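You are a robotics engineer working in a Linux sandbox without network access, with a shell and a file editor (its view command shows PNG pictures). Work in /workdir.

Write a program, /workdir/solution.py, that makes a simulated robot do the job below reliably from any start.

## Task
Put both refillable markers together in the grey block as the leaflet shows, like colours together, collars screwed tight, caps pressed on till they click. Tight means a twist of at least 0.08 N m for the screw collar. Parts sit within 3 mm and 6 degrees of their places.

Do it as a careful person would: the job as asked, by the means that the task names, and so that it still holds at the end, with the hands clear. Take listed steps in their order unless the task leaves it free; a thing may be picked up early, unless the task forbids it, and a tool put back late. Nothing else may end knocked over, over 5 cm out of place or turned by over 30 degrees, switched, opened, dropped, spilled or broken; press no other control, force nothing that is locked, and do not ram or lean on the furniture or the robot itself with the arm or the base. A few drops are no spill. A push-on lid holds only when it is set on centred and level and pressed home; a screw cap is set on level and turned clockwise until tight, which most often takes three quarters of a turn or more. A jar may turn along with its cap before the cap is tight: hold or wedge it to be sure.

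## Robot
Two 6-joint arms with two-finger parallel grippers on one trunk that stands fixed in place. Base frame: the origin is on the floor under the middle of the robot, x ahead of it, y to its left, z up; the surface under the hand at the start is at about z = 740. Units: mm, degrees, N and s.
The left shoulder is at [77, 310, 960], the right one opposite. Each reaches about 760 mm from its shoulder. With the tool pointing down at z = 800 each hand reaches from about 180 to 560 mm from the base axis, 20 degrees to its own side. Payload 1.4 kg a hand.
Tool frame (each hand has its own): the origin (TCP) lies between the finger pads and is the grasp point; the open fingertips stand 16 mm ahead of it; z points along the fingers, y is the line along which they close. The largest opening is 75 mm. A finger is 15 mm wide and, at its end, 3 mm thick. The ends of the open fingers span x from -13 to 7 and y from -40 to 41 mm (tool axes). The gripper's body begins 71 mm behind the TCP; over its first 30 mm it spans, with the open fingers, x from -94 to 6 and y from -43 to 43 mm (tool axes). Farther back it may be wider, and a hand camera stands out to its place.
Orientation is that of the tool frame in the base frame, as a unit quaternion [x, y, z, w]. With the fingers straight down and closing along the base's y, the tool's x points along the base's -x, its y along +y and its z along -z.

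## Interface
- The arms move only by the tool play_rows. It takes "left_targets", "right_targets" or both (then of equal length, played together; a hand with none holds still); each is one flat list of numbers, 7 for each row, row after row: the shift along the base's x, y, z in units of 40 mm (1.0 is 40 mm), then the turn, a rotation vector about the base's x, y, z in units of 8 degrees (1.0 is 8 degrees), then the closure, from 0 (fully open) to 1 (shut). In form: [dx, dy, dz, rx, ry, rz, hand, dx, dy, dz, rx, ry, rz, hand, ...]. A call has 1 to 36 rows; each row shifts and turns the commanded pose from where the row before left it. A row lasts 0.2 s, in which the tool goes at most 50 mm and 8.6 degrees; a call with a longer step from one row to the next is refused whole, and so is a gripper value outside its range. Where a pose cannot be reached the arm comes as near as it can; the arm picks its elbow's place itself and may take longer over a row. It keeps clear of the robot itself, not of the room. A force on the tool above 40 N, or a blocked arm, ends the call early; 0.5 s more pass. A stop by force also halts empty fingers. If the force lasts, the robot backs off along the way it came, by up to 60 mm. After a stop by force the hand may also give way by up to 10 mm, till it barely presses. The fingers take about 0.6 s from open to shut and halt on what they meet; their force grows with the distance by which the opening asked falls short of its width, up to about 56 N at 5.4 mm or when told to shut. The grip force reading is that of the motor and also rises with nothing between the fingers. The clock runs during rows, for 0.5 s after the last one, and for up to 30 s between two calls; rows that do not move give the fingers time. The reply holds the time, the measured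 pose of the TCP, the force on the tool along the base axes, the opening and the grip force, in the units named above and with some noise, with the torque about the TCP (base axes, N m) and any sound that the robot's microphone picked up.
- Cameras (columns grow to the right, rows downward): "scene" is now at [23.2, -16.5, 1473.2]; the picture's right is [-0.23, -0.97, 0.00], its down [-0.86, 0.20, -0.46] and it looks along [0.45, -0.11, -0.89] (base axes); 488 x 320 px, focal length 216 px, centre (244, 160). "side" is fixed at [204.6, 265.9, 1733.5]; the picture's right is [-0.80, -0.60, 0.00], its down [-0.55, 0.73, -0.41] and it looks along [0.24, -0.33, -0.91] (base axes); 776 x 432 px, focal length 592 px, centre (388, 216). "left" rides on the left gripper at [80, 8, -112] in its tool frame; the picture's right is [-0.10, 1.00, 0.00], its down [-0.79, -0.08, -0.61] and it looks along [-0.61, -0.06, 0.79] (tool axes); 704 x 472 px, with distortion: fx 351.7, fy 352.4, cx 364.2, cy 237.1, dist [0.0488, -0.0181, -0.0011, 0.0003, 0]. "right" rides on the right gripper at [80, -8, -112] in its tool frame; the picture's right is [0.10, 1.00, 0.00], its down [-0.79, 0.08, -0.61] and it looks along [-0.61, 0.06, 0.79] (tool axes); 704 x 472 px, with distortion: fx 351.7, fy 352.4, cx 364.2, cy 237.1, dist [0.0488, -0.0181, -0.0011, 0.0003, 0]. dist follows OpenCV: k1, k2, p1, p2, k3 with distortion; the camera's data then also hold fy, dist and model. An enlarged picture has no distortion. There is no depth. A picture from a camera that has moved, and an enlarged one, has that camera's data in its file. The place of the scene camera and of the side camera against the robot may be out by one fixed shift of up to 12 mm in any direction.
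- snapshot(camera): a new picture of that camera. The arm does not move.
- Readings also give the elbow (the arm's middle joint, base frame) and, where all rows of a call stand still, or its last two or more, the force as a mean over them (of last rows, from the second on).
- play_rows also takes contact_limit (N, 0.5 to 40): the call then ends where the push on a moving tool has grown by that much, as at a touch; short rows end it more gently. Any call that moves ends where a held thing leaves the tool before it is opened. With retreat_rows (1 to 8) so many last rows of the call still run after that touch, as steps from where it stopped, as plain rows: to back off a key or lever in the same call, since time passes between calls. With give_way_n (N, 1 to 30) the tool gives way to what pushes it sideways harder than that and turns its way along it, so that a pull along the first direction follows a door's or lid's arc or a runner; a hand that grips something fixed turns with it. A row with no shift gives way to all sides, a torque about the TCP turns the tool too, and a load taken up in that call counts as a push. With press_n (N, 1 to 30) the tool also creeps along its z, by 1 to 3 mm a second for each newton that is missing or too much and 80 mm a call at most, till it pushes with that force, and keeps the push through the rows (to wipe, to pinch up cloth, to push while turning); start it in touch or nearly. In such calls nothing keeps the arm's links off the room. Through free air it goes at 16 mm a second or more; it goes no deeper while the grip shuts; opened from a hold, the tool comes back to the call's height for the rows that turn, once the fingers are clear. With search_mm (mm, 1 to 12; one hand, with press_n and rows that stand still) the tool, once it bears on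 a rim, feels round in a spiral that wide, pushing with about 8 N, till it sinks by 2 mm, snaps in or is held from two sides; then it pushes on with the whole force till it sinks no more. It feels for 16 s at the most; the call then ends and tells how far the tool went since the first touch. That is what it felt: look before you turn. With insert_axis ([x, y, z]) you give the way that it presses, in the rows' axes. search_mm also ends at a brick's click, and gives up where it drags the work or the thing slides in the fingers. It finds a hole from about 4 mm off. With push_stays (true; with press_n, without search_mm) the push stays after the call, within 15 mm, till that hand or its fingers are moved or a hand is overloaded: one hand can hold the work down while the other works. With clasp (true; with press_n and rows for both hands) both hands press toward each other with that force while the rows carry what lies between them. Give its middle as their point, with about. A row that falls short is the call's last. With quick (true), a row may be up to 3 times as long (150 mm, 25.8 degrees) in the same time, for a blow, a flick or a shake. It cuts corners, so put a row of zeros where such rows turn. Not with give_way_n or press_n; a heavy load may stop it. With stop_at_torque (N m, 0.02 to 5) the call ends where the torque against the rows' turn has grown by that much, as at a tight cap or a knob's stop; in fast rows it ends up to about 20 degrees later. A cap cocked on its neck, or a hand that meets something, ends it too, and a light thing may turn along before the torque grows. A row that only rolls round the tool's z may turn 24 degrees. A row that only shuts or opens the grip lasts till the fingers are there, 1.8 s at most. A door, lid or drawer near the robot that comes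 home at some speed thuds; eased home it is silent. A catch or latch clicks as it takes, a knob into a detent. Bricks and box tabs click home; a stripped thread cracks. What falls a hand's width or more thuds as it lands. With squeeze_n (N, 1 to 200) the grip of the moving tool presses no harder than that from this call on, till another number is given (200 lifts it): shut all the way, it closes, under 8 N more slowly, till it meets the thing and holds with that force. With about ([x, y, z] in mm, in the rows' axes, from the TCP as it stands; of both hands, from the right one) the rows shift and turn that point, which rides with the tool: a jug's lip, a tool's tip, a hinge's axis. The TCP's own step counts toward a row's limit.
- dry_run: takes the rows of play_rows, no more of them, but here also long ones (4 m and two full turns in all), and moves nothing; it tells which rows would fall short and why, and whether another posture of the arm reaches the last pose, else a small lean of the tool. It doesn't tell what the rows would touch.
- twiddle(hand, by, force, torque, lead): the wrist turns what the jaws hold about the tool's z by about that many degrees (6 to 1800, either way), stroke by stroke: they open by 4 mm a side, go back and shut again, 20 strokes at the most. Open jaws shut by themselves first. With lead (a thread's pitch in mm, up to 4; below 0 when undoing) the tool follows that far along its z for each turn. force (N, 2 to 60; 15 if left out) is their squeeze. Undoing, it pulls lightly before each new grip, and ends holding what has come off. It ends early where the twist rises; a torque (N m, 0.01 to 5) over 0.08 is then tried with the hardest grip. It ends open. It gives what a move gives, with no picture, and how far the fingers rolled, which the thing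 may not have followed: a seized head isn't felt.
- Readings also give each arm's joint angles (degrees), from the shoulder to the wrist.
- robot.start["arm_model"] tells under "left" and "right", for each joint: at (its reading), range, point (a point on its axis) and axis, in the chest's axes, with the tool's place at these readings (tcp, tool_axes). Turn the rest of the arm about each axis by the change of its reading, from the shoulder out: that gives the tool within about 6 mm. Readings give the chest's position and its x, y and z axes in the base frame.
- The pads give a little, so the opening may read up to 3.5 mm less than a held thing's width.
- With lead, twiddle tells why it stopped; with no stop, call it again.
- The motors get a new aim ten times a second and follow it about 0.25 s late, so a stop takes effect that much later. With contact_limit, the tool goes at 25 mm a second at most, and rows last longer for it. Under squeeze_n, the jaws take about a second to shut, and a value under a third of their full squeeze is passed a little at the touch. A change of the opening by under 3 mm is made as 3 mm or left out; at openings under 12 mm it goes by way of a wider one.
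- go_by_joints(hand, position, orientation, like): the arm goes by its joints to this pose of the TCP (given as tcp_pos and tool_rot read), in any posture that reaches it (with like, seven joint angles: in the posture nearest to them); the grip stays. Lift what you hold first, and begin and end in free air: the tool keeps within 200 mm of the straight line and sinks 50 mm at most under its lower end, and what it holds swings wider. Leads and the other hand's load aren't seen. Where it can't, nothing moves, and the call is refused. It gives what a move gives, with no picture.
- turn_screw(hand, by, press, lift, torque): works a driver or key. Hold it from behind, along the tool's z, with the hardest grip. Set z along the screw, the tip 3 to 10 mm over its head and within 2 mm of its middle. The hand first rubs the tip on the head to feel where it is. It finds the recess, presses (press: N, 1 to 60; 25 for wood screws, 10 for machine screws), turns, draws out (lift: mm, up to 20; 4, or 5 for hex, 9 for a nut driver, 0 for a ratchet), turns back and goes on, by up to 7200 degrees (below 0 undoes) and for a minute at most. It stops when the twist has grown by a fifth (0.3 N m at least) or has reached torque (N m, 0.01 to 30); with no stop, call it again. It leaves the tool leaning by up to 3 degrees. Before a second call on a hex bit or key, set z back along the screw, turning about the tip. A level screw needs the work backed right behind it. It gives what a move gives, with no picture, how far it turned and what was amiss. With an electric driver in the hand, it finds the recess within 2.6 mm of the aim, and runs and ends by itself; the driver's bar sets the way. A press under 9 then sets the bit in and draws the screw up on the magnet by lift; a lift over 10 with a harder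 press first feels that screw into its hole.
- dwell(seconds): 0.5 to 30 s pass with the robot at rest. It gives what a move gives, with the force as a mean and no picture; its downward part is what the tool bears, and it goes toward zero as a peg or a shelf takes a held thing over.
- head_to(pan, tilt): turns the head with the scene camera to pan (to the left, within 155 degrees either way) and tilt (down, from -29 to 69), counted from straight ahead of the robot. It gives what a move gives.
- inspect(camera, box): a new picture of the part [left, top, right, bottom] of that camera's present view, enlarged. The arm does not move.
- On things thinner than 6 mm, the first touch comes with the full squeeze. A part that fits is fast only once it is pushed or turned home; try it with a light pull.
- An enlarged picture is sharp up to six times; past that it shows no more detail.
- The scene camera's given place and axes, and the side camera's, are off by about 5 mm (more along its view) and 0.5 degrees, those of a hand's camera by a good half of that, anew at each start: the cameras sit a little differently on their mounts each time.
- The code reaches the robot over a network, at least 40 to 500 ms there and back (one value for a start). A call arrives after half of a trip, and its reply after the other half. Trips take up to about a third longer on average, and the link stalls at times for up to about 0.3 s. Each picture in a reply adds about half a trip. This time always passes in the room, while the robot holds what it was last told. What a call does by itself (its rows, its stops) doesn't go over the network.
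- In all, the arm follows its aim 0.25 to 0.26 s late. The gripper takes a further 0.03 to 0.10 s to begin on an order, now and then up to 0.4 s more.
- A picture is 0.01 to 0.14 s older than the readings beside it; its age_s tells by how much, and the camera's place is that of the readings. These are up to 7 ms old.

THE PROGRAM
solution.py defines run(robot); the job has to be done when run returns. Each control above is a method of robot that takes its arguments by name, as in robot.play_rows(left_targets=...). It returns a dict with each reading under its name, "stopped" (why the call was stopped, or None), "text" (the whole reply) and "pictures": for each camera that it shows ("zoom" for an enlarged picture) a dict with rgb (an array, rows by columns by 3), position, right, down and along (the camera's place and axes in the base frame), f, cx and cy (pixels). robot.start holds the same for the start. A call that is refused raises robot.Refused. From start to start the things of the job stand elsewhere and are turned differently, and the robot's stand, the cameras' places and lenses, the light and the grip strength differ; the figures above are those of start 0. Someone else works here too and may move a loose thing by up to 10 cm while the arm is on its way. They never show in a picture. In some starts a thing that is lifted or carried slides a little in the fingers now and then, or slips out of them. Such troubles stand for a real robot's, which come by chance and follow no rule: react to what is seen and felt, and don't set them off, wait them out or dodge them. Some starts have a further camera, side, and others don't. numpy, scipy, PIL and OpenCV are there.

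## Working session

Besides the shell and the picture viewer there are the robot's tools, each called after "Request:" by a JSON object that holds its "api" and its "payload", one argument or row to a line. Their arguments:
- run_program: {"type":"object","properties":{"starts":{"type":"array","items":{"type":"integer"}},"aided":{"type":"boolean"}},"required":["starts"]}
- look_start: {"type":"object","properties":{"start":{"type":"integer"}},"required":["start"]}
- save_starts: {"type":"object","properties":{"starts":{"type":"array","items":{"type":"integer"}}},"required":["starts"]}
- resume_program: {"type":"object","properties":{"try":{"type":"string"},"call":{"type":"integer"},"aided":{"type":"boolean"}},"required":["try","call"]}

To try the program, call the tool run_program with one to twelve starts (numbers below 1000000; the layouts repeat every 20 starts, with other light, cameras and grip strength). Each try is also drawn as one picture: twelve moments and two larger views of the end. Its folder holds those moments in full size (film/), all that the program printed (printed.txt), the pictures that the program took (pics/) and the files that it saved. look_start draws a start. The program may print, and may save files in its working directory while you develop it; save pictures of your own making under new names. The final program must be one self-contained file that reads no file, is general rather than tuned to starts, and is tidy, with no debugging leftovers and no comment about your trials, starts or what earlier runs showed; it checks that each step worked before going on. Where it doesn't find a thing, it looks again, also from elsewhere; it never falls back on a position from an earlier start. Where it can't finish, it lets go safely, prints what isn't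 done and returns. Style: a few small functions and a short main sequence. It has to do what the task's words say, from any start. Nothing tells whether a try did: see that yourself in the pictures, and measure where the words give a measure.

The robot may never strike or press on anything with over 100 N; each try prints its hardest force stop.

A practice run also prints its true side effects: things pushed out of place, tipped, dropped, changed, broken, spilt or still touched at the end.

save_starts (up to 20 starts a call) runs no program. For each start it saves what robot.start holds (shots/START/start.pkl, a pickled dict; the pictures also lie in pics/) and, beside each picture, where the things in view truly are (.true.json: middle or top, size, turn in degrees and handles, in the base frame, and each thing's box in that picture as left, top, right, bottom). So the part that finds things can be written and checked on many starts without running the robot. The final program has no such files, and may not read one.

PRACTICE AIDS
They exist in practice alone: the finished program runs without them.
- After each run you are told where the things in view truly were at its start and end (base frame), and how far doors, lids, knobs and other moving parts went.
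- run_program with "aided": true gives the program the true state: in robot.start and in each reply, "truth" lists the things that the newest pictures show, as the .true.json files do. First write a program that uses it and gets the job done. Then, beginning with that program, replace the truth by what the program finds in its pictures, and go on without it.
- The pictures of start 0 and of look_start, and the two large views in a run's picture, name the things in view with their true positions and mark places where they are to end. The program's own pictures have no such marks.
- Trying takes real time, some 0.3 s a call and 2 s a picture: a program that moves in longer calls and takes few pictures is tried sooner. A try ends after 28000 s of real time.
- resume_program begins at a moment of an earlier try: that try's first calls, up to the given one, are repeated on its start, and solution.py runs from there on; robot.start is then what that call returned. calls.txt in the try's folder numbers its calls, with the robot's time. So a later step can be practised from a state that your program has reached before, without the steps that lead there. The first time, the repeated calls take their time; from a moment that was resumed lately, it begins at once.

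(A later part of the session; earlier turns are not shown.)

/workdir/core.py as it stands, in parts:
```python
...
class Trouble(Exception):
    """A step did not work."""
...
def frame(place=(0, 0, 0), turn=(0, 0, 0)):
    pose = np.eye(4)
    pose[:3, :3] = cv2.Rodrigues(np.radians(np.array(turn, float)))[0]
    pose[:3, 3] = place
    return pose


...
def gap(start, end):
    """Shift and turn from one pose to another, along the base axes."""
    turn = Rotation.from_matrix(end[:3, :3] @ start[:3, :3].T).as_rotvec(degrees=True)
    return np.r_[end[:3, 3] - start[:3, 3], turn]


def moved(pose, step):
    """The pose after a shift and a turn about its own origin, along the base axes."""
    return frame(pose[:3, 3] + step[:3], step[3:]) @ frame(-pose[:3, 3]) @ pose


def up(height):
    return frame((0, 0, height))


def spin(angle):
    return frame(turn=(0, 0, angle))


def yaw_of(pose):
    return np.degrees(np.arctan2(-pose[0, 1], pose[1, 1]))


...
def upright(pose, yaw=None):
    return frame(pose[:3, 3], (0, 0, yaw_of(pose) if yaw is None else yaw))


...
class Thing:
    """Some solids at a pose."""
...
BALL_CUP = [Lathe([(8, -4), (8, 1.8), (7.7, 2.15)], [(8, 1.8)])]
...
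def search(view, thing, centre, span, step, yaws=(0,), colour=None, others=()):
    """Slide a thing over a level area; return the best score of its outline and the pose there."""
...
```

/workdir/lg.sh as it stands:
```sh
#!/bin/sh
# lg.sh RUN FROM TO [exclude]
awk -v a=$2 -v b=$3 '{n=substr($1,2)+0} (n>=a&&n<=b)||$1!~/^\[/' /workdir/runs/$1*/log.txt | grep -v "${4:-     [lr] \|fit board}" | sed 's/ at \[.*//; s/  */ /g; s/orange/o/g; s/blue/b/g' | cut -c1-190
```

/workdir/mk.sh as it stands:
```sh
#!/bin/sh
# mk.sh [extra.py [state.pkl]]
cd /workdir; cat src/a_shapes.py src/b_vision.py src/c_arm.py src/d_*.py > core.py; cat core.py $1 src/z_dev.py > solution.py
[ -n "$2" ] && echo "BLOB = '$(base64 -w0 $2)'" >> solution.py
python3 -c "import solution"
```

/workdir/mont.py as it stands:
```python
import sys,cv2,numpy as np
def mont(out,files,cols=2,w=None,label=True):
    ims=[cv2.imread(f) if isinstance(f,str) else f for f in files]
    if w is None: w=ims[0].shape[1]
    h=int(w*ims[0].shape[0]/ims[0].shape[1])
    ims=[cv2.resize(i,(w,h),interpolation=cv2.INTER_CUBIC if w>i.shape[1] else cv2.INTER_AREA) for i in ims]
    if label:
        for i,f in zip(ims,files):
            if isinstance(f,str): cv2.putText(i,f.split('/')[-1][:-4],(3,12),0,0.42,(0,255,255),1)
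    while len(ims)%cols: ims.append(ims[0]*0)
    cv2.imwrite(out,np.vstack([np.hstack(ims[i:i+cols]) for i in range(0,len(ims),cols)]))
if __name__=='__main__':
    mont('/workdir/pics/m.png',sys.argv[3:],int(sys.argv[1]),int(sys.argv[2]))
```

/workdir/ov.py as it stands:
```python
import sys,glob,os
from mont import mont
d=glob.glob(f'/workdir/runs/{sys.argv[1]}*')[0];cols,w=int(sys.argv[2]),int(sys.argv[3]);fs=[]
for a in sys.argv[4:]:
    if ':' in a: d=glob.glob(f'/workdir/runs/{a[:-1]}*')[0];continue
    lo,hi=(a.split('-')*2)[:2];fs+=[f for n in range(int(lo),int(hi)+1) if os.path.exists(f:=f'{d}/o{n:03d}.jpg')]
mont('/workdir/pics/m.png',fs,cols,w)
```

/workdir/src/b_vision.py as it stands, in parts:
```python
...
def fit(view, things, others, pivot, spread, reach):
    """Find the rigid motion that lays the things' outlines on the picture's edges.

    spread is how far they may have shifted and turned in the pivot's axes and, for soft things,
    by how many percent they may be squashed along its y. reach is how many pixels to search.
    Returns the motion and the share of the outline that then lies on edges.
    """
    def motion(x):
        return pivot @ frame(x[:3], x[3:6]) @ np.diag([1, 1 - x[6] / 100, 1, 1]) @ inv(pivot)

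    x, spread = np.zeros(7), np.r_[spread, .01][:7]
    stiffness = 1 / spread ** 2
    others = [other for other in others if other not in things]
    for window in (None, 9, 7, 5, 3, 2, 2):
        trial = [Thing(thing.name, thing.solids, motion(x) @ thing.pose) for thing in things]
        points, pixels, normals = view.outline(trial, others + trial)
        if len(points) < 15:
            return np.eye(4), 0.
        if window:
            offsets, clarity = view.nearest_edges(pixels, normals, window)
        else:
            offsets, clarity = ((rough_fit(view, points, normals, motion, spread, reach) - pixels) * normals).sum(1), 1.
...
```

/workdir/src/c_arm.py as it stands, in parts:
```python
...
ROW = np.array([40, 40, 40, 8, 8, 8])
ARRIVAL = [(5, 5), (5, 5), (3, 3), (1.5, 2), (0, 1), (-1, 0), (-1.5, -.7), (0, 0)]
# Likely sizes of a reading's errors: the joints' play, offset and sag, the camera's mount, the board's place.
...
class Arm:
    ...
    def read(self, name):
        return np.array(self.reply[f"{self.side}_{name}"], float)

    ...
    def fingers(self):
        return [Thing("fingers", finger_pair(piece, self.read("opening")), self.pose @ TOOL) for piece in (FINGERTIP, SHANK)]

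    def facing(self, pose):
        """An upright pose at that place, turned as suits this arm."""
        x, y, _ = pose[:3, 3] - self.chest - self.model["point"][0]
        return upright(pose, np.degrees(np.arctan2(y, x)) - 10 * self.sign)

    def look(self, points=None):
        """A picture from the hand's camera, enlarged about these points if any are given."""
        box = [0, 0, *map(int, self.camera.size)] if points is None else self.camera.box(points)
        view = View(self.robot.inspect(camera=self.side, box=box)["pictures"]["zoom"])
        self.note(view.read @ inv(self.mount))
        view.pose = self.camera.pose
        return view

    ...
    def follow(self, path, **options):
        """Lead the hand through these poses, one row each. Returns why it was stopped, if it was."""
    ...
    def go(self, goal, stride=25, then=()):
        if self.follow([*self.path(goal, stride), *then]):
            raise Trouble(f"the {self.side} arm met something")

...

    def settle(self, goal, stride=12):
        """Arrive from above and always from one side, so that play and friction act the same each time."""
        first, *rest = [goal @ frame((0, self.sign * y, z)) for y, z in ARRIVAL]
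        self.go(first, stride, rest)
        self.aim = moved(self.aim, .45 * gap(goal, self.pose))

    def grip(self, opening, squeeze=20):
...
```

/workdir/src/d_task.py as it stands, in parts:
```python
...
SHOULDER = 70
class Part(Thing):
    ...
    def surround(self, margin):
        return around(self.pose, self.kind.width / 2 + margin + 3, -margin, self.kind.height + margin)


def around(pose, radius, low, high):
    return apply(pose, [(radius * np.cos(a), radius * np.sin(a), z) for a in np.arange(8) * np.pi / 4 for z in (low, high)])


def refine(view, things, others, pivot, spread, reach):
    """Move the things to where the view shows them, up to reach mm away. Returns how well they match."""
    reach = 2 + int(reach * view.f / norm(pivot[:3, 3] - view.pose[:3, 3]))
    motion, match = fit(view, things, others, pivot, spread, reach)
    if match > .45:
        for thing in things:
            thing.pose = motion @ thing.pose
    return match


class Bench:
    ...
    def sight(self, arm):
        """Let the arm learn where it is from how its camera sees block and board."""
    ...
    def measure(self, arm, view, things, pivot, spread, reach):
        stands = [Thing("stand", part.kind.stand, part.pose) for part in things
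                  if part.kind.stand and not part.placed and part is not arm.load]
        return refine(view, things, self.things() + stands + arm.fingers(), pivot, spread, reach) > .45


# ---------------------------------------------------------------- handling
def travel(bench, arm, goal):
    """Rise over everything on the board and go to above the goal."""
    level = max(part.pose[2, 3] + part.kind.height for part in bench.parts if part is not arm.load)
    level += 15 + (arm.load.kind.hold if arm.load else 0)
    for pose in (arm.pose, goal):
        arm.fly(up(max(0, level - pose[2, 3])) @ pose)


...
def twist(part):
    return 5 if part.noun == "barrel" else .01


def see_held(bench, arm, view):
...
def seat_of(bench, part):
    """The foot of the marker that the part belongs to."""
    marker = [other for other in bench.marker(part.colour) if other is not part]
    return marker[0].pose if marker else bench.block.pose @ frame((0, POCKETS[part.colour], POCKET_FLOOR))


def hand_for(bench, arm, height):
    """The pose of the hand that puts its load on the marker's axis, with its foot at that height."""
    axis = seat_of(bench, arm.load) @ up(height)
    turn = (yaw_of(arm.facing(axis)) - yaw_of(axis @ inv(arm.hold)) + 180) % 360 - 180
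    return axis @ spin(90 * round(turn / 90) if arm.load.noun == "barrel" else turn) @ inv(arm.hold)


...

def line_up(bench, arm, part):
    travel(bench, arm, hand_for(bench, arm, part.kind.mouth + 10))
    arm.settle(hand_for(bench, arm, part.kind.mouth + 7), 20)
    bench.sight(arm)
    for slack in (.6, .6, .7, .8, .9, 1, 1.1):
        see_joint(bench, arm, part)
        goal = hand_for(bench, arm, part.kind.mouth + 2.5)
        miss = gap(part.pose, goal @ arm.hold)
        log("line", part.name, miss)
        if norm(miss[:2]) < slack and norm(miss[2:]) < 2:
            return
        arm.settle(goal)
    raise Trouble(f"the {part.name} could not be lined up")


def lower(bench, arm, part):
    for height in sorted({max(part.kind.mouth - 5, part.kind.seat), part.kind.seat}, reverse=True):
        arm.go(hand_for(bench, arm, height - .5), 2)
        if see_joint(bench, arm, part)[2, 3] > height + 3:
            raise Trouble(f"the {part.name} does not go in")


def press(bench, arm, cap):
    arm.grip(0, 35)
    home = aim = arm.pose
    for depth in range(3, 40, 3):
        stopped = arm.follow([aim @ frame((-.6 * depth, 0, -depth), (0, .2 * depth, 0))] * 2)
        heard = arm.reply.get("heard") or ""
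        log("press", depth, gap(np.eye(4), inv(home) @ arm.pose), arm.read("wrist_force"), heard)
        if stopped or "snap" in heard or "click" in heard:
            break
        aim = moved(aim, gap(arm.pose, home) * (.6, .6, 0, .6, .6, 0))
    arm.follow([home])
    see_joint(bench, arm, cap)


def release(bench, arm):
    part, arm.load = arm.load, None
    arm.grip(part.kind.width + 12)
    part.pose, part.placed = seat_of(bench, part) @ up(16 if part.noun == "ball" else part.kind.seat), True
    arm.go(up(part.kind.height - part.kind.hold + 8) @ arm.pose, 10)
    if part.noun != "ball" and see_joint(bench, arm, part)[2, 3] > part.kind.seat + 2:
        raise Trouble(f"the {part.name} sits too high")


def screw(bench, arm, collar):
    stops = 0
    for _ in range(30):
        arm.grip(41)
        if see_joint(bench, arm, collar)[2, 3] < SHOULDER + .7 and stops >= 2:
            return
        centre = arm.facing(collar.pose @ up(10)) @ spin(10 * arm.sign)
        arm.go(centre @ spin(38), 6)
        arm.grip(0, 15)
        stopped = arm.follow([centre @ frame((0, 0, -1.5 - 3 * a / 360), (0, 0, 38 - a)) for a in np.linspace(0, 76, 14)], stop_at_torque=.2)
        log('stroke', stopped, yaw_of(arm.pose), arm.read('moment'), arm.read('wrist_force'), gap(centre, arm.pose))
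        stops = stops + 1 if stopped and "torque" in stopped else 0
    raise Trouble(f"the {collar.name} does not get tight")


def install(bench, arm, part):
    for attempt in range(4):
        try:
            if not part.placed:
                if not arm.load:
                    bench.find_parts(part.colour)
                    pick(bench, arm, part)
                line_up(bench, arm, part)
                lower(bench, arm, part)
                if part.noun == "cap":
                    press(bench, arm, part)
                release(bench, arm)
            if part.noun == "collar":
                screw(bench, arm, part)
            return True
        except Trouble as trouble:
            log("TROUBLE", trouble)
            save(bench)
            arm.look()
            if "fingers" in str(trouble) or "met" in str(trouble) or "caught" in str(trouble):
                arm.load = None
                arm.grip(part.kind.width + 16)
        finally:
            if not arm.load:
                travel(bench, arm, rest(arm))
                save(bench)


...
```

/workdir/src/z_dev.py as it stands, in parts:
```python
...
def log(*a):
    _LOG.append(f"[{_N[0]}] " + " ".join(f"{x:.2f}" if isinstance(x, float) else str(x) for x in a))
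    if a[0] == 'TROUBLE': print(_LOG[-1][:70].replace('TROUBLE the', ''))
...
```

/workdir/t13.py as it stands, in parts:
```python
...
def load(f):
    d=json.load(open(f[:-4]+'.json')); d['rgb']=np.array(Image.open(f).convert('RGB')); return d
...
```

View /workdir/pics/m.png

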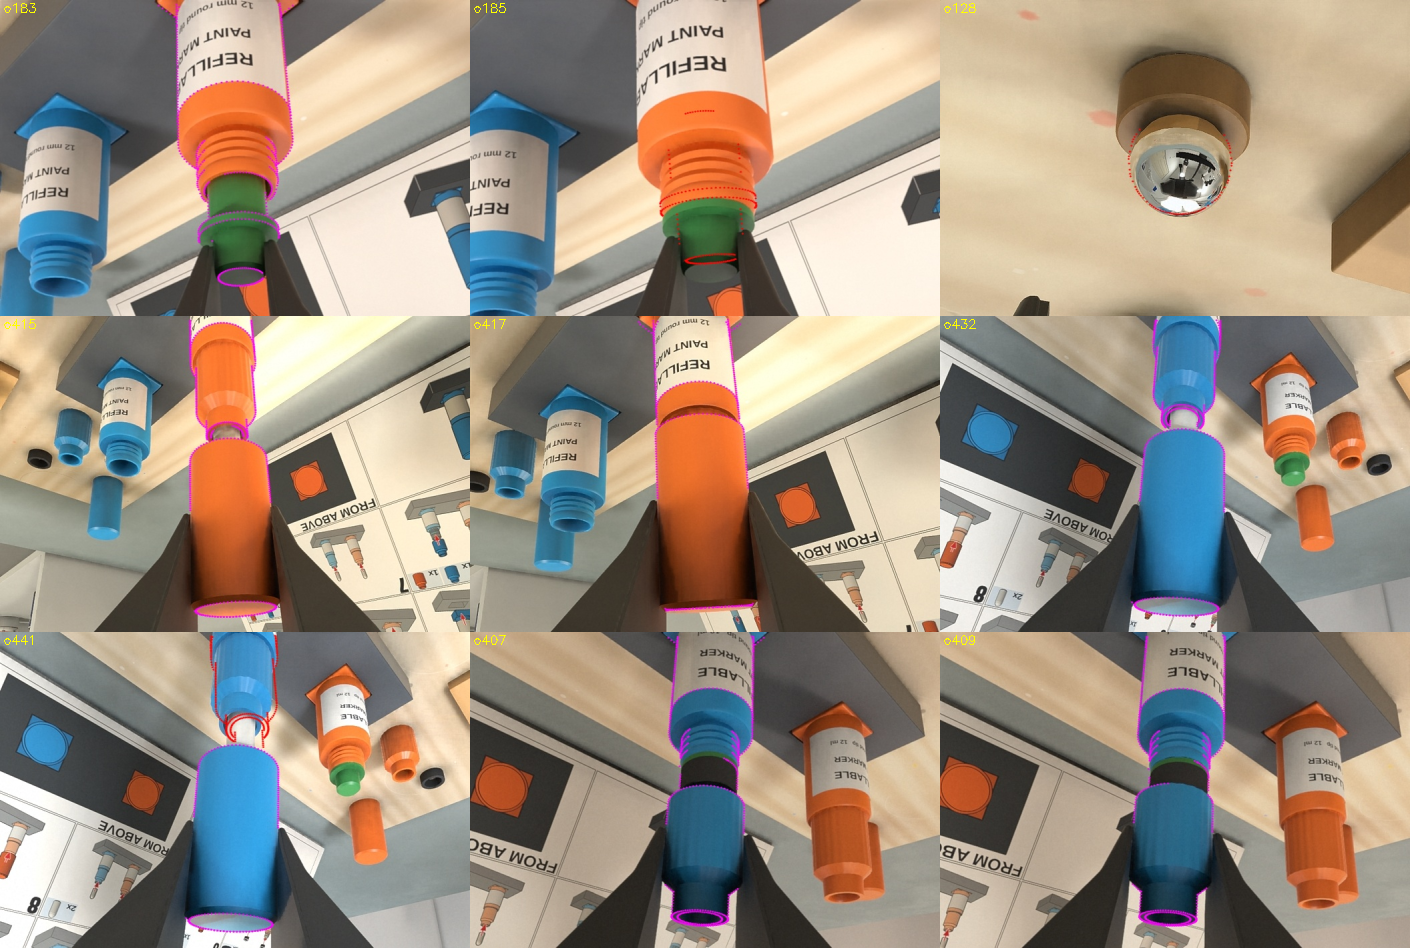

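```bash
cd /workdir && ./lg.sh 020_start101 142 150 "fit"; cat > ev.py <<'E'
import sys,glob,pickle,re,numpy as np
for d in sorted(sum((glob.glob(f'runs/{a}*') for a in sys.argv[1:]),[])):
    print('==',d)
    R=pickle.load(open(d+'/rows.pkl','rb')); last={}
    for n,h,k,r in R:
        if h=='truth': continue
        cl=k[h+'_targets'][-1]; op=r[h+'_opening']; f=r[h+'_grasp_force']
        ev=[]
        if r['stopped'] and 'torque' not in r['stopped']: ev.append(r['stopped'][:90])
        if r.get('heard') and r['heard']!='snap': ev.append(r['heard'])
        if cl==1 and h in last and last[h][0]==1 and 'squeeze_n' not in k and (abs(op-last[h][1])>.45 or f<.4*last[h][2]): ev.append(f'op {last[h][1]}->{op} f {last[h][2]}->{f}')
        last[h]=(cl,op,f)
        if ev: print(' ',n,h,r['time'],ev)
    prev=None
    for l in open(d+'/log.txt'):
        if ' pick ' in l: prev=None; name=' '.join(l.split()[2:4])
        if ' hold ' in l:
            v=np.array(re.findall(r'-?\d+\.\d*',l),float)[:5]
            if (prev is None and np.abs(v).max()>2.5) or (prev is not None and np.abs(v-prev).max()>1.3): print('  slide',l.split()[0],name,prev,v)
            prev=v
E
python3 ev.py 020
```

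```text
[142] r 2 [0. 0. 0. 0. 0. 0.] {'squeeze_n': 10} t 199.60 F [0.9, -0.3, -0.3] M [-0.01, 0.05, 0.02] op 10.80 12.20 
[143] r 4 [ 1.3 -0.2 15. 0. 0.1 -0.1] t 201.10 F [-0.9, -0.2, -1.4] M [0.01, -0.02, -0.02] op 10.80 11.60 
[144] hold [ -0.47 0.01 -0.75 -0.17 -0.11 -19.28]
[145] r 4 [ 2. 0.1 88.8 -0. -0.1 0.1] t 203.10 F [-0.9, 0.5, -2.2] M [0.02, -0.07, 0.0] op 10.80 11.50 
[146] r 8 [ 66.5 191.9 0.8 0.1 -0.4 18.3] t 204.80 F [0.1, 0.9, 0.7] M [0.01, 0.04, -0.05] op 0.00 44.90 stopped in row 5 (right hand): the held thing left the tool; the commanded pose is no
[146] TROUBLE the right arm met something
[146] saved
[148] r 2 [0. 0. 0. 0. 0. 0.] {'squeeze_n': 20} t 206.60 F [0.0, 0.3, -0.4] M [0.02, 0.03, -0.01] op 28.00 0.00 
[149] r 1 [ 0.3 0.6 23.3 0.1 0. 0.1] t 207.50 F [0.4, -1.2, -1.2] M [0.01, -0.06, -0.03] op 28.00 0.10 
[150] r 11 [-178.1 -203.9 40.6 -0.1 0.5 -29. ] t 210.40 F [1.7, -0.7, 1.4] M [-0.02, -0.03, 0.02] op 28.00 0.10 
[150] saved
== runs/020_start100
== runs/020_start101
  146 right 204.8 ['stopped in row 5 (right hand): the held thing left the tool; the commanded pose is now the', 'thud', 'op 10.8->0.0 f 11.5->44.9']
  slide [230] orange ring [-0.85  0.08  0.21  0.19  0.08] [-0.76  1.09 -0.41  0.42 -1.39]
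  slide [368] orange nib [-0.72  0.19 -0.06  0.62 -1.65] [-0.82  0.25  0.06  0.95 -0.26]
  slide [417] orange cap [ 0.99  0.09  1.04  0.08 -0.17] [ 0.66  0.13  0.28  2.55 10.27]
  slide [423] orange cap [ 0.66  0.13  0.28  2.55 10.27] [-0.63  0.16  1.4   1.78  6.67]
  slide [441] orange cap [-0.58  0.21  1.35  1.57  6.78] [-2.92  0.05  3.86  2.11  9.04]
  slide [447] orange cap [-2.92  0.05  3.86  2.11  9.04] [-2.63  0.04  2.16  2.89 16.9 ]
  slide [468] orange cap [-2.74  0.08  2.17  2.86 16.99] [-3.28  0.03  2.56  3.13 19.35]
== runs/020_start102
  258 right 370.0 ['op 18.7->19.4 f 4.2->8.3']
  371 right 596.5 ['op 27.2->26.5 f 16.6->13.2']
== runs/020_start103
  231 left 325.6 ['op 19.5->20.1 f 2.3->5.8']
  504 right 829.6 ['op 27.1->26.4 f 15.6->12.5']
  550 right 897.3 ['op 9.2->9.9 f 17.7->8.8']
  slide [265] blue ring [-0.27  0.05  0.12  0.27 -1.85] [-0.17  0.08 -0.13  0.8  -3.27]
  slide [634] blue cap [-0.85 -0.1  -1.75 -0.32 -0.09] [-1.16 -0.17 -1.76 -1.08  2.17]
```

```bash
cd /workdir && cat > st.py <<'E'
import sys,glob,re,numpy as np
np.set_printoptions(suppress=True, precision=1, linewidth=220)
out={}
for d in sorted(sum((glob.glob(f'runs/{a}*') for a in sys.argv[1:]),[])):
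    L=[l for l in open(d+'/log.txt') if re.search(r'\] (joint|line|stroke|TROUBLE) ',l)]
    seq={}
    for i,l in enumerate(L):
        if ' joint ' in l:
            c,n=l.split()[2:4]; v=np.array(re.findall(r'-?\d+\.\d*',l),float); s=1 if c=='orange' else -1
            a=np.radians(30); x,y=v[0],v[1]*s
            p=np.array([x*np.cos(a)-y*np.sin(a), x*np.sin(a)+y*np.cos(a), v[2]])
            seq.setdefault((n,c),[]).append((i+1<len(L) and ' line ' in L[i+1],p))
    for (n,c),S in seq.items():
        k=next((i for i,s in enumerate(S) if not s[0]),len(S))
        out.setdefault(n,[]).append(f"{d[-3:]}{c[0]} n={k} "+' '.join(str(p).replace(' ',',').replace(',,',',').replace(',,',',').replace('[,','[') for _,p in S[k-1:k+4]))
for n in out:
    print(n); print('\n'.join(out[n]))
E
python3 st.py 020; ./lg.sh 020_start103 590 650 | grep "press"
```

```text
barrel
100o n=5 [-0.5,-0.4,17.4] [-0.,-0.4,10.,] [-0.1,-0.4,1.4] [-0.3,-0.7,0.,]
100b n=3 [-0.3,0.1,17.6] [-0.6,0.3,8.5] [-0.,-0.2,0.6] [-0.1,-0.5,0.4]
101o n=2 [-0.4,-0.4,17.4] [0.8,-0.1,10.3] [0.7,-0.1,0.6] [0.,-0.2,0.3]
101b n=3 [-0.2,-0.4,17.,] [0.3,-0.4,11.,] [0.1,-0.,0.2] [-0.1,0.1,0.4]
102o n=4 [-0.5,0.6,17.9] [0.4,0.2,10.4] [-0.,0.1,1.,] [0.3,-0.1,0.2]
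102b n=4 [-0.2,-0.1,17.5] [-0.1,-0.1,10.8] [0.,0.2,0.1] [-0.1,-0.2,0.3]
103o n=3 [-0.4,-0.1,17.6] [0.3,-0.1,10.6] [0.3,0.1,0.7] [-0.2,0.1,0.2]
103b n=4 [0.3,0.2,17.6] [-0.1,0.,9.4] [0.4,-0.6,0.1] [0.5,0.,0.1]
ball
100o n=3 [-0.7,-0.1,87.3] [-0.4,-0.1,81.9]
100b n=6 [0.1,0.2,87.5] [0.3,0.2,83.1]
101o n=5 [0.2,-0.1,86.6] [0.3,-0.1,83.1]
102o n=3 [0.6,-0.1,86.8] [-0.4,-0.2,82.3]
102b n=2 [0.,0.1,87.,] [-1.1,0.1,83.,]
103o n=2 [0.1,0.5,86.3] [0.1,0.5,82.5]
103b n=3 [0.4,-0.3,86.1] [0.5,-0.3,82.3]
valve
100o n=3 [0.2,-0.3,87.4] [-0.7,-0.3,78.6]
100b n=7 [0.1,-1.,85.5] [-0.2,-0.8,79.7]
101o n=2 [0.5,0.2,87.2] [0.5,0.2,80.7] [0.4,0.4,66.8] [0.2,0.4,66.4]
102o n=2 [-0.2,-0.5,85.2] [-0.4,-0.4,80.,]
102b n=2 [-0.5,-0.1,85.1] [-0.2,-0.3,79.8] [-0.9,-0.3,66.2] [-1.2,-0.1,66.4]
103o n=3 [0.3,0.2,85.9] [-0.4,0.7,77.9] [0.6,-0.4,68.9] [0.8,-0.2,65.9]
103b n=2 [-0.1,0.4,85.2] [0.6,0.4,80.5] [0.5,0.4,66.7] [0.6,0.5,65.9]
ring
101o n=2 [-0.1,0.2,99.8] [0.6,0.6,91.5] [0.9,1.2,85.7] [1.,0.,86.1]
102b n=2 [0.4,-0.3,100.8] [0.1,-0.1,92.,] [-0.3,0.8,86.2] [1.7,0.4,85.4]
103o n=3 [-0.2,0.5,98.5] [0.4,0.3,94.,] [-0.5,0.3,86.,] [0.5,0.1,85.4]
103b n=2 [0.5,-0.1,100.,] [0.3,-0.2,92.9] [0.4,-0.3,85.7] [-0.3,-0.1,85.5]
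collar
101o n=5 [0.1,-0.1,98.3] [-0.1,-0.,92.,] [0.2,-0.,79.,] [0.1,-0.1,79.2] [0.,-0.1,79.3]
102b n=3 [-0.1,-0.2,99.5] [-0.1,-0.6,92.2] [-0.3,-0.,80.9] [0.,-0.1,79.4] [0.1,-0.1,79.2]
103o n=4 [-0.6,-0.3,97.9] [0.7,-0.4,92.8] [-0.3,0.3,80.5] [-0.1,-0.1,79.6] [0.1,-0.1,79.4]
103b n=4 [0.7,0.2,99.6] [2.9,0.5,95.8] [-0.6,-0.8,103.5] [-0.1,-0.1,98.4] [0.6,0.,93.,]
nib
101o n=5 [-0.4,0.3,114.6] [-0.3,0.2,109.,] [0.1,0.,98.4] [-0.8,-0.1,97.9]
102b n=3 [-0.,0.6,115.5] [-0.6,-0.5,106.5] [-0.2,-0.6,98.1] [-0.4,-0.4,97.6]
103o n=3 [0.4,0.3,115.5] [-0.1,0.6,105.9] [0.6,-0.2,97.1] [0.1,0.,97.5]
103b n=3 [-0.4,-0.,113.2] [0.3,-0.,107.9] [0.1,-0.5,98.5] [-0.5,-0.3,97.8]
cap
101o n=6 [-0.1,-0.1,132.1] [0.1,-0.,126.,] [-1.,0.4,73.2] [5.8,0.4,139.6] [0.4,-0.3,131.4]
102b n=15 [0.9,-0.3,134.2]
103o n=5 [0.1,-0.7,132.4] [-0.7,0.4,124.9] [0.2,0.1,71.7] [-0.8,0.2,70.9] [-1.,0.2,71.4]
103b n=4 [0.6,-0.4,133.2] [0.,-0.2,125.2] [0.4,0.1,71.3] [-0.1,0.,70.2] [-0.3,-0.,70.5]
[596] press 3 [ 0.01 -0.17 -0.47 -0.07 -0.17 -0.07] [ 3.1 -1.5 6.9] 
[597] press 6 [-0.14 0.02 -1. -0.04 -0.02 0.1 ] [-1.6 0.8 5.4] 
[598] press 9 [ 0.32 0.62 -1.48 0.07 -0.24 -0.03] [-2. 1.1 9.1] 
[599] press 12 [ 0.33 0.11 -2.18 0.07 -0.24 -0.03] [-0.7 0.2 10. ] 
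[600] press 15 [ 0.37 0.23 -2.66 0.03 0.24 0.01] [-3.5 2.2 11.4] 
[601] press 18 [ 0. -0.11 -3.82 -0.04 0.1 -0.01] [-0.8 -0.4 15. ] snap
[636] press 3 [-0.03 0.01 -0.12 0.05 0.13 -0.02] [-3.7 -1.9 1.6] 
[637] press 6 [ 0.02 0.42 -1.04 -0.05 0.28 0.06] [-7. -3.3 4.9] 
[638] press 9 [-0.31 -0.48 -1.93 -0.05 0.28 0.06] [-8.3 -3.1 7.2] 
[639] press 12 [-0. 0.19 -2.42 -0.06 0.17 -0.05] [-4.8 -3.3 9.7] 
[640] press 15 [-0.06 -1.28 -2.93 0.11 0.23 -0.12] [-3.9 -2.1 11.7] 
[641] press 18 [-0.36 0.1 -4.43 0.11 0.22 -0.12] [-2.5 -1.1 17.1] snap
```

```bash
cd /workdir && ./lg.sh 020_start101 414 471 "fit\|hold\|line\|saved" | cut -c1-150 | grep -v "^\[4\(19\|2[0-5]\|3[0-7]\|4[2-9]\|5[0-1]\)"; python3 ov.py 020_start101 3 470 137 139 141 429 468 471
```

```text
[414] l 4 [-0. 0.1 -7.7 -0.1 0. 0. ] t 657.50 F [0.8, -1.1, -0.6] M [0.0, 0.0, 0.05] op 32.40 16.60 
[415] joint o cap [ 0.12 -0.09 126.05 0.15 -0.22 -17.11]
[416] l 29 [ 0.1 0.4 -55.2 0. 0.1 0. ] t 664.90 F [3.2, -1.2, 2.9] M [-0.02, 0.05, 0.0] op 32.00 17.70 
[417] joint o cap [ -0.66 0.83 73.2 6.03 7.36 -17.02]
[417] TROUBLE the o cap does not go in
[426] l 4 [-0.2 1. -6.8 -0.1 -0.3 0.1] t 676.90 F [1.0, 0.2, 0.3] M [0.03, 0.01, 0.0] op 32.00 17.10 
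[427] joint o cap [ -0.51 -0.05 125.97 -0.49 -0.23 -16.91]
[428] l 29 [ 0.1 0.2 -55.5 0.5 0.4 0.1] t 684.20 F [-3.5, 0.9, 0.5] M [-0.01, 0.05, 0.01] op 32.00 17.40 
[429] joint o cap [ -1.79 2.09 74.11 0.78 0.44 -16.81]
[429] TROUBLE the o cap does not go in
[438] l 4 [-0.7 0. -7.2 -0.1 -0.4 -0.1] t 695.90 F [-0.8, 1.2, -0.2] M [0.01, 0.04, -0.03] op 32.00 17.10 
[439] joint o cap [ 0.42 0.11 127.06 -0.67 -0.36 -16.94]
[440] l 29 [ -0.5 -0.8 -55.6 0.7 0.3 -0. ] t 703.30 F [0.3, 0.5, 4.3] M [-0.07, -0.03, -0.02] op 32.00 16.90 
[441] joint o cap [ 2.35 -1.45 80.82 1.34 -1.54 -16.88]
[441] TROUBLE the o cap does not go in
[452] l 8 [-0.6 -0.3 -0.5 -0.1 -0.1 -0. ] t 719.10 F [-1.1, 1.1, 0.0] M [0.01, -0.02, 0.0] op 32.00 17.20 
[453] joint o cap [ 0.42 0.12 131.97 -0.24 -0.35 -17.13]
[454] l 4 [-0.3 -0.6 -7.8 0.2 0.2 -0.1] t 721.40 F [1.0, 0.2, 1.0] M [0.03, 0.0, 0.0] op 32.00 17.00 
[455] joint o cap [ -0.17 0.53 124.72 -0.22 0.1 -17.1 ]
[456] l 28 [ -1. -0. -54.9 0. -0.2 -0. ] t 728.60 F [0.0, 0.5, 0.9] M [-0.01, 0.05, -0.01] op 32.00 17.30 
[457] joint o cap [ 0.22 -0.05 71.4 0.09 0.02 -17.34]
[458] l 2 [0. 0. 0. 0. 0. 0.] {'squeeze_n': 35} t 730.50 F [-0.7, 0.6, 2.1] M [-0.02, 0.02, -0.01] op 32.00 34.50 
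[459] l 2 [ 0.9 0.3 -2.1 0.1 0.2 -0.2] t 731.70 F [-2.7, 1.2, 5.2] M [0.07, 0.19, -0.03] op 32.00 34.30 
[459] press 3 [ 1.47 0.78 -0.45 0.06 -0.26 0.07] [-2.7 1.2 5.2] 
[460] l 2 [-1.5 0.6 -3.4 0.5 0.6 0. ] t 732.80 F [-4.1, 2.1, 6.4] M [0.12, 0.17, -0.01] op 32.00 34.30 
[460] press 6 [ 1.55 0.92 -1.64 0.17 -0.18 0.13] [-4.1 2.1 6.4] 
[461] l 2 [-1.8 0.7 -3.4 0.4 0.6 -0. ] t 734.00 F [-3.8, 2.4, 8.2] M [0.09, 0.27, -0.01] op 32.00 34.30 
[461] press 9 [ 1.82 0.65 -2.25 0.13 -0.08 0.12] [-3.8 2.4 8.2] 
[462] l 2 [-1.9 1. -3.4 0.4 0.5 -0. ] t 735.10 F [-1.8, 3.1, 9.6] M [0.11, 0.32, -0.01] op 32.00 34.20 
[462] press 12 [ 2.17 0.05 -2.78 0.14 -0.08 0.12] [-1.8 3.1 9.6] 
[463] l 2 [-1.9 1.5 -3.4 0.4 0.5 -0. ] t 736.30 F [-2.8, 1.9, 11.4] M [0.11, 0.34, -0.02] op 32.00 33.90 
[463] press 15 [ 2.05 0.23 -3.15 0.08 -0.24 -0.03] [-2.8 1.9 11.4] 
[464] l 2 [-2. 1.4 -3.4 0.4 0.6 -0. ] t 737.50 F [-5.6, 3.9, 11.7] M [0.04, 0.19, -0.01] op 32.00 33.80 
[464] press 18 [ 1.77 0.32 -3.38 0.08 -0.24 -0.03] [-5.6 3.9 11.7] 
[465] l 2 [-1.9 1.3 -3.4 0.4 0.6 -0. ] t 738.60 F [-5.1, 3.6, 11.6] M [0.03, 0.16, 0.0] op 32.00 34.60 
[465] press 21 [ 1.93 0.65 -3.93 -0.07 -0.17 -0.05] [-5.1 3.6 11.6] 
[466] l 2 [-2.2 1.2 -3.4 0.5 0.5 0. ] t 739.80 F [-5.6, 3.4, 13.0] M [0.06, 0.23, 0.01] op 32.00 33.80 ['heard: snap']
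[466] press 24 [ 0.59 -0.32 -5.49 -0.26 -0.2 -0.28] [-5.6 3.4 13. ] snap
[467] l 1 [13.7 -8.1 27.3 -3.2 -4.5 -0. ] t 740.70 F [4.6, -2.5, -0.9] M [-0.03, 0.01, -0.04] op 32.00 34.50 
[468] joint o cap [ 0.29 -0.19 69.73 0.85 0.99 -17.67]
[469] l 2 [0. 0. 0. 0. 0. 0.] {'squeeze_n': 20} t 742.80 F [2.2, -1.7, -1.6] M [-0.04, -0.02, 0.02] op 46.00 0.00 
[470] l 5 [ 1.6 -1.4 47.6 -0.1 -0.5 -0.1] t 744.70 F [5.0, -2.4, -0.6] M [-0.03, 0.06, 0.02] op 46.00 0.00 
[471] TROUBLE the o marker is not where it was
```

View /workdir/pics/m.png

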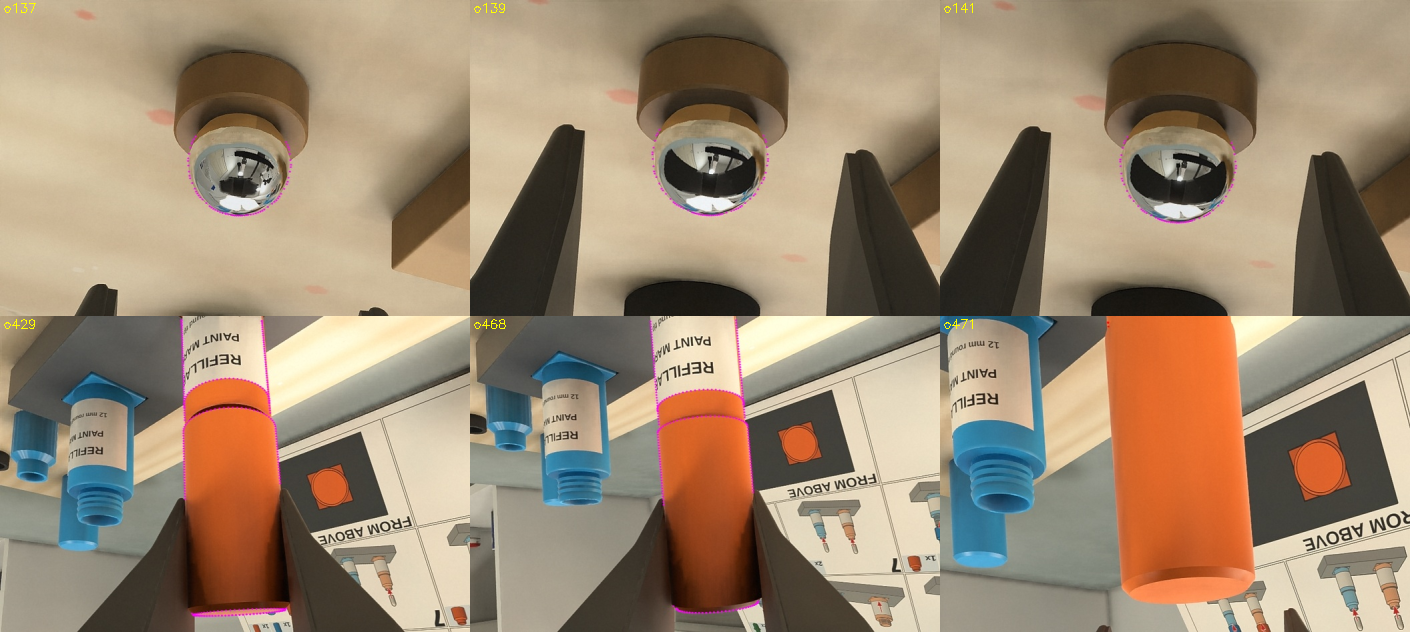

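```bash
cd /workdir && python3 - <<'E'
s=open('src/b_vision.py').read()
s=s.replace("    for window in (None, 9, 7, 5, 3, 2, 2):","    for window in (None if reach else 12, 9, 7, 5, 3, 2, 2):")
s=s.replace("reach is how many pixels to search.","reach is how many pixels to search first.")
open('src/b_vision.py','w').write(s)

s=open('src/c_arm.py').read()
s=s.replace('''    def settle(self, goal, stride=12):
        """Arrive from above and always from one side, so that play and friction act the same each time."""
        first, *rest = [goal @ frame((0, self.sign * y, z)) for y, z in ARRIVAL]
        self.go(first, stride, rest)
        self.aim = moved(self.aim, .45 * gap(goal, self.pose))
''','''    def settle(self, goal, stride=12, arrival=ARRIVAL):
        """Arrive always from the same side, so that play and friction act alike, and allow for the miss next time."""
        first, *rest = [goal @ frame((0, self.sign * y, z)) for y, z in (*arrival, (0, 0))]
        self.go(first, stride, rest)
        self.aim = moved(self.aim, .45 * gap(goal, self.pose))
''').replace("(-1.5, -.7), (0, 0)]","(-1.5, -.7)]")
open('src/c_arm.py','w').write(s)

s=open('src/d_task.py').read()
s=s.replace('''    motion, match = fit(view, things, others, pivot, spread, reach)
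    if match > .45:''','''    near, far = (fit(view, things, others, pivot, spread, pixels) for pixels in (0, reach))
    motion, match = far if far[1] > near[1] + .03 else near
    if match > .45:''')
s=s.replace('''        stands = [Thing("stand", part.kind.stand, part.pose) for part in things
                  if part.kind.stand and not part.placed and part is not arm.load]
        return refine(view, things, self.things() + stands + arm.fingers(), pivot, spread, reach) > .45
''','''        stands = [Thing("stand", part.kind.stand, part.pose) for part in things
                  if part.kind.stand and not part.placed and part is not arm.load]
        things = things + [stand for stand in stands if stand.solids is BALL_CUP]
        return refine(view, things, self.things() + stands + arm.fingers(), pivot, spread, reach) > .45
''')
a=s.index("def hand_for"); b=s.index("def press")
s=s[:a]+'''def hand_for(bench, arm, place):
    """The pose of the hand that holds its load upright, with its foot at that place in the marker."""
    axis = seat_of(bench, arm.load) @ frame(place)
    turn = (yaw_of(arm.facing(axis)) - yaw_of(axis @ inv(arm.hold)) + 180) % 360 - 180
    return axis @ spin(90 * round(turn / 90) if arm.load.noun == "barrel" else turn) @ inv(arm.hold)


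def see_joint(bench, arm, part):
    """Measure a part and its marker in one picture. Returns the place of the part's foot in the marker."""
    below = [other for other in bench.marker(part.colour) if other is not part]
    if not below:
        bench.sight(arm)
    mouth = seat_of(bench, part) @ up(min(84, part.kind.mouth))
    view = arm.look(np.vstack([around(mouth, 26, -45, 0), part.surround(5)]))
    if part is arm.load:
        see_held(bench, arm, view)
    if below and not bench.measure(arm, view, below, mouth, [2, 2, 1, .03, .03, .01], 3):
        raise Trouble(f"the {part.colour} marker is not where it was")
    if part.placed:
        part.pose = seat_of(bench, part) @ up(gap(seat_of(bench, part), part.pose)[2])
        spread = [2, 2, .03, .03, .03, .01] if part.noun == "ring" else [2, 2, 2, 2, 2, twist(part)]
        if not bench.measure(arm, view, [part], part.pose @ up(part.kind.height / 2), spread, 3):
            raise Trouble(f"the {part.name} is not in its seat")
    log("joint", part.name, gap(np.eye(4), inv(seat_of(bench, part)) @ part.pose))
    return (inv(seat_of(bench, part)) @ part.pose)[:3, 3]


def line_up(bench, arm, part, place):
    travel(bench, arm, hand_for(bench, arm, place + (0, 0, 8)))
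    arm.settle(hand_for(bench, arm, place + (0, 0, 4)), 20)
    bench.sight(arm)
    for slack in (.6, .6, .7, .8, .9, 1, 1.2, 1.4):
        see_joint(bench, arm, part)
        goal = hand_for(bench, arm, place)
        miss = gap(part.pose, goal @ arm.hold)
        log("line", part.name, miss)
        if norm(miss[:2]) < slack * (3 if part.noun in ("ball", "cap") else 1) and norm(miss[2:]) < 2.5:
            return
        arm.settle(goal)
    raise Trouble(f"the {part.name} could not be lined up")


def insert(bench, arm, part):
    """Lower a held part into its marker by stages. Where it catches, lift it and try a little farther or nearer."""
    kind, marker = part.kind, bench.marker(part.colour)
    offset = (inv(marker[0].pose) @ marker[-1].pose)[:2, 3] if part.noun == "collar" else np.zeros(2)
    for nudge in (0, 1, -1):
        line_up(bench, arm, part, np.r_[offset + nudge * arm.pose[:2, 0], kind.mouth + 2.5])
        aside = offset + nudge * arm.pose[:2, 0]
        for height in (*np.arange(kind.mouth - 4.5, kind.seat + 2, -10), kind.seat):
            arm.settle(hand_for(bench, arm, (*aside, height - .5)), 2, arrival=())
            if see_joint(bench, arm, part)[2] > height + 3:
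                log("TROUBLE", f"the {part.name} caught")
                break
            aside = (0, 0)
        else:
            return
    raise Trouble(f"the {part.name} does not go in")


'''+s[b:]
s=s.replace('''    arm.go(up(part.kind.height - part.kind.hold + 8) @ arm.pose, 10)
    if part.noun != "ball" and see_joint(bench, arm, part)[2, 3] > part.kind.seat + 2:
        raise Trouble(f"the {part.name} sits too high")
''','''    if part.noun != "ball":
        if see_joint(bench, arm, part)[2] > part.kind.seat + 2:
            raise Trouble(f"the {part.name} sits too high")
        part.pose = upright(part.pose)
''')
s=s.replace('''        if see_joint(bench, arm, collar)[2, 3] < SHOULDER + .7 and stops >= 2:
            return''','''        if see_joint(bench, arm, collar)[2] < SHOULDER + .7 and stops >= 2:
            collar.pose = seat_of(bench, collar) @ up(SHOULDER)
            return''')
s=s.replace('''                line_up(bench, arm, part)
                lower(bench, arm, part)
''','''                insert(bench, arm, part)
''')
s=s.replace("    arm.follow([home])\n    see_joint(bench, arm, cap)\n","    arm.follow([home])\n").replace("range(3, 40, 3)","range(4, 50, 4)")
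s=s.replace("    for attempt in range(4):\n        try:","    for attempt in range(3):\n        try:")
open('src/d_task.py','w').write(s)
E
./mk.sh; python3 - <<'E'
import pickle,numpy as np
np.set_printoptions(suppress=True,precision=1,linewidth=200)
s=pickle.load(open('/workdir/shots/0/start.pkl','rb'))
for side in ('left',):
    m=s['arm_model'][side]
    for k in m: print(k,np.array(m[k]).tolist())
E
```

```text
at [-30.23, 5.15, 0.0, 100.68, 73.86, 90.46, -30.02]
range [[-148.0, 173.0], [-88.0, 118.0], [0.0, 0.0], [2.0, 175.0], [-88.0, 88.0], [2.0, 178.0], [-118.0, 118.0]]
point [[60.0, 300.0, -40.9], [77.3, 310.0, 0.0], [77.3, 310.0, 0.0], [97.8, 322.0, 262.9], [315.6, 448.9, 253.8], [350.0, 469.0, 180.0], [315.9, 449.5, 144.5]]
axis [[0.0, 0.0, -1.0], [-0.5035, 0.864, 0.0], [0.0, 0.0, 0.0], [-0.5035, 0.864, 0.0], [-0.5035, 0.864, 0.0], [0.864, 0.5035, 0.0053], [-0.0005, -0.0097, 1.0]]
slides [False, False, False, False, False, False, False]
tcp [272.0, 450.6, 13.5]
tool_axes [[-1.0, -0.0036, -0.0005], [-0.0036, 0.9999, 0.0097], [0.0005, 0.0097, -1.0]]
```

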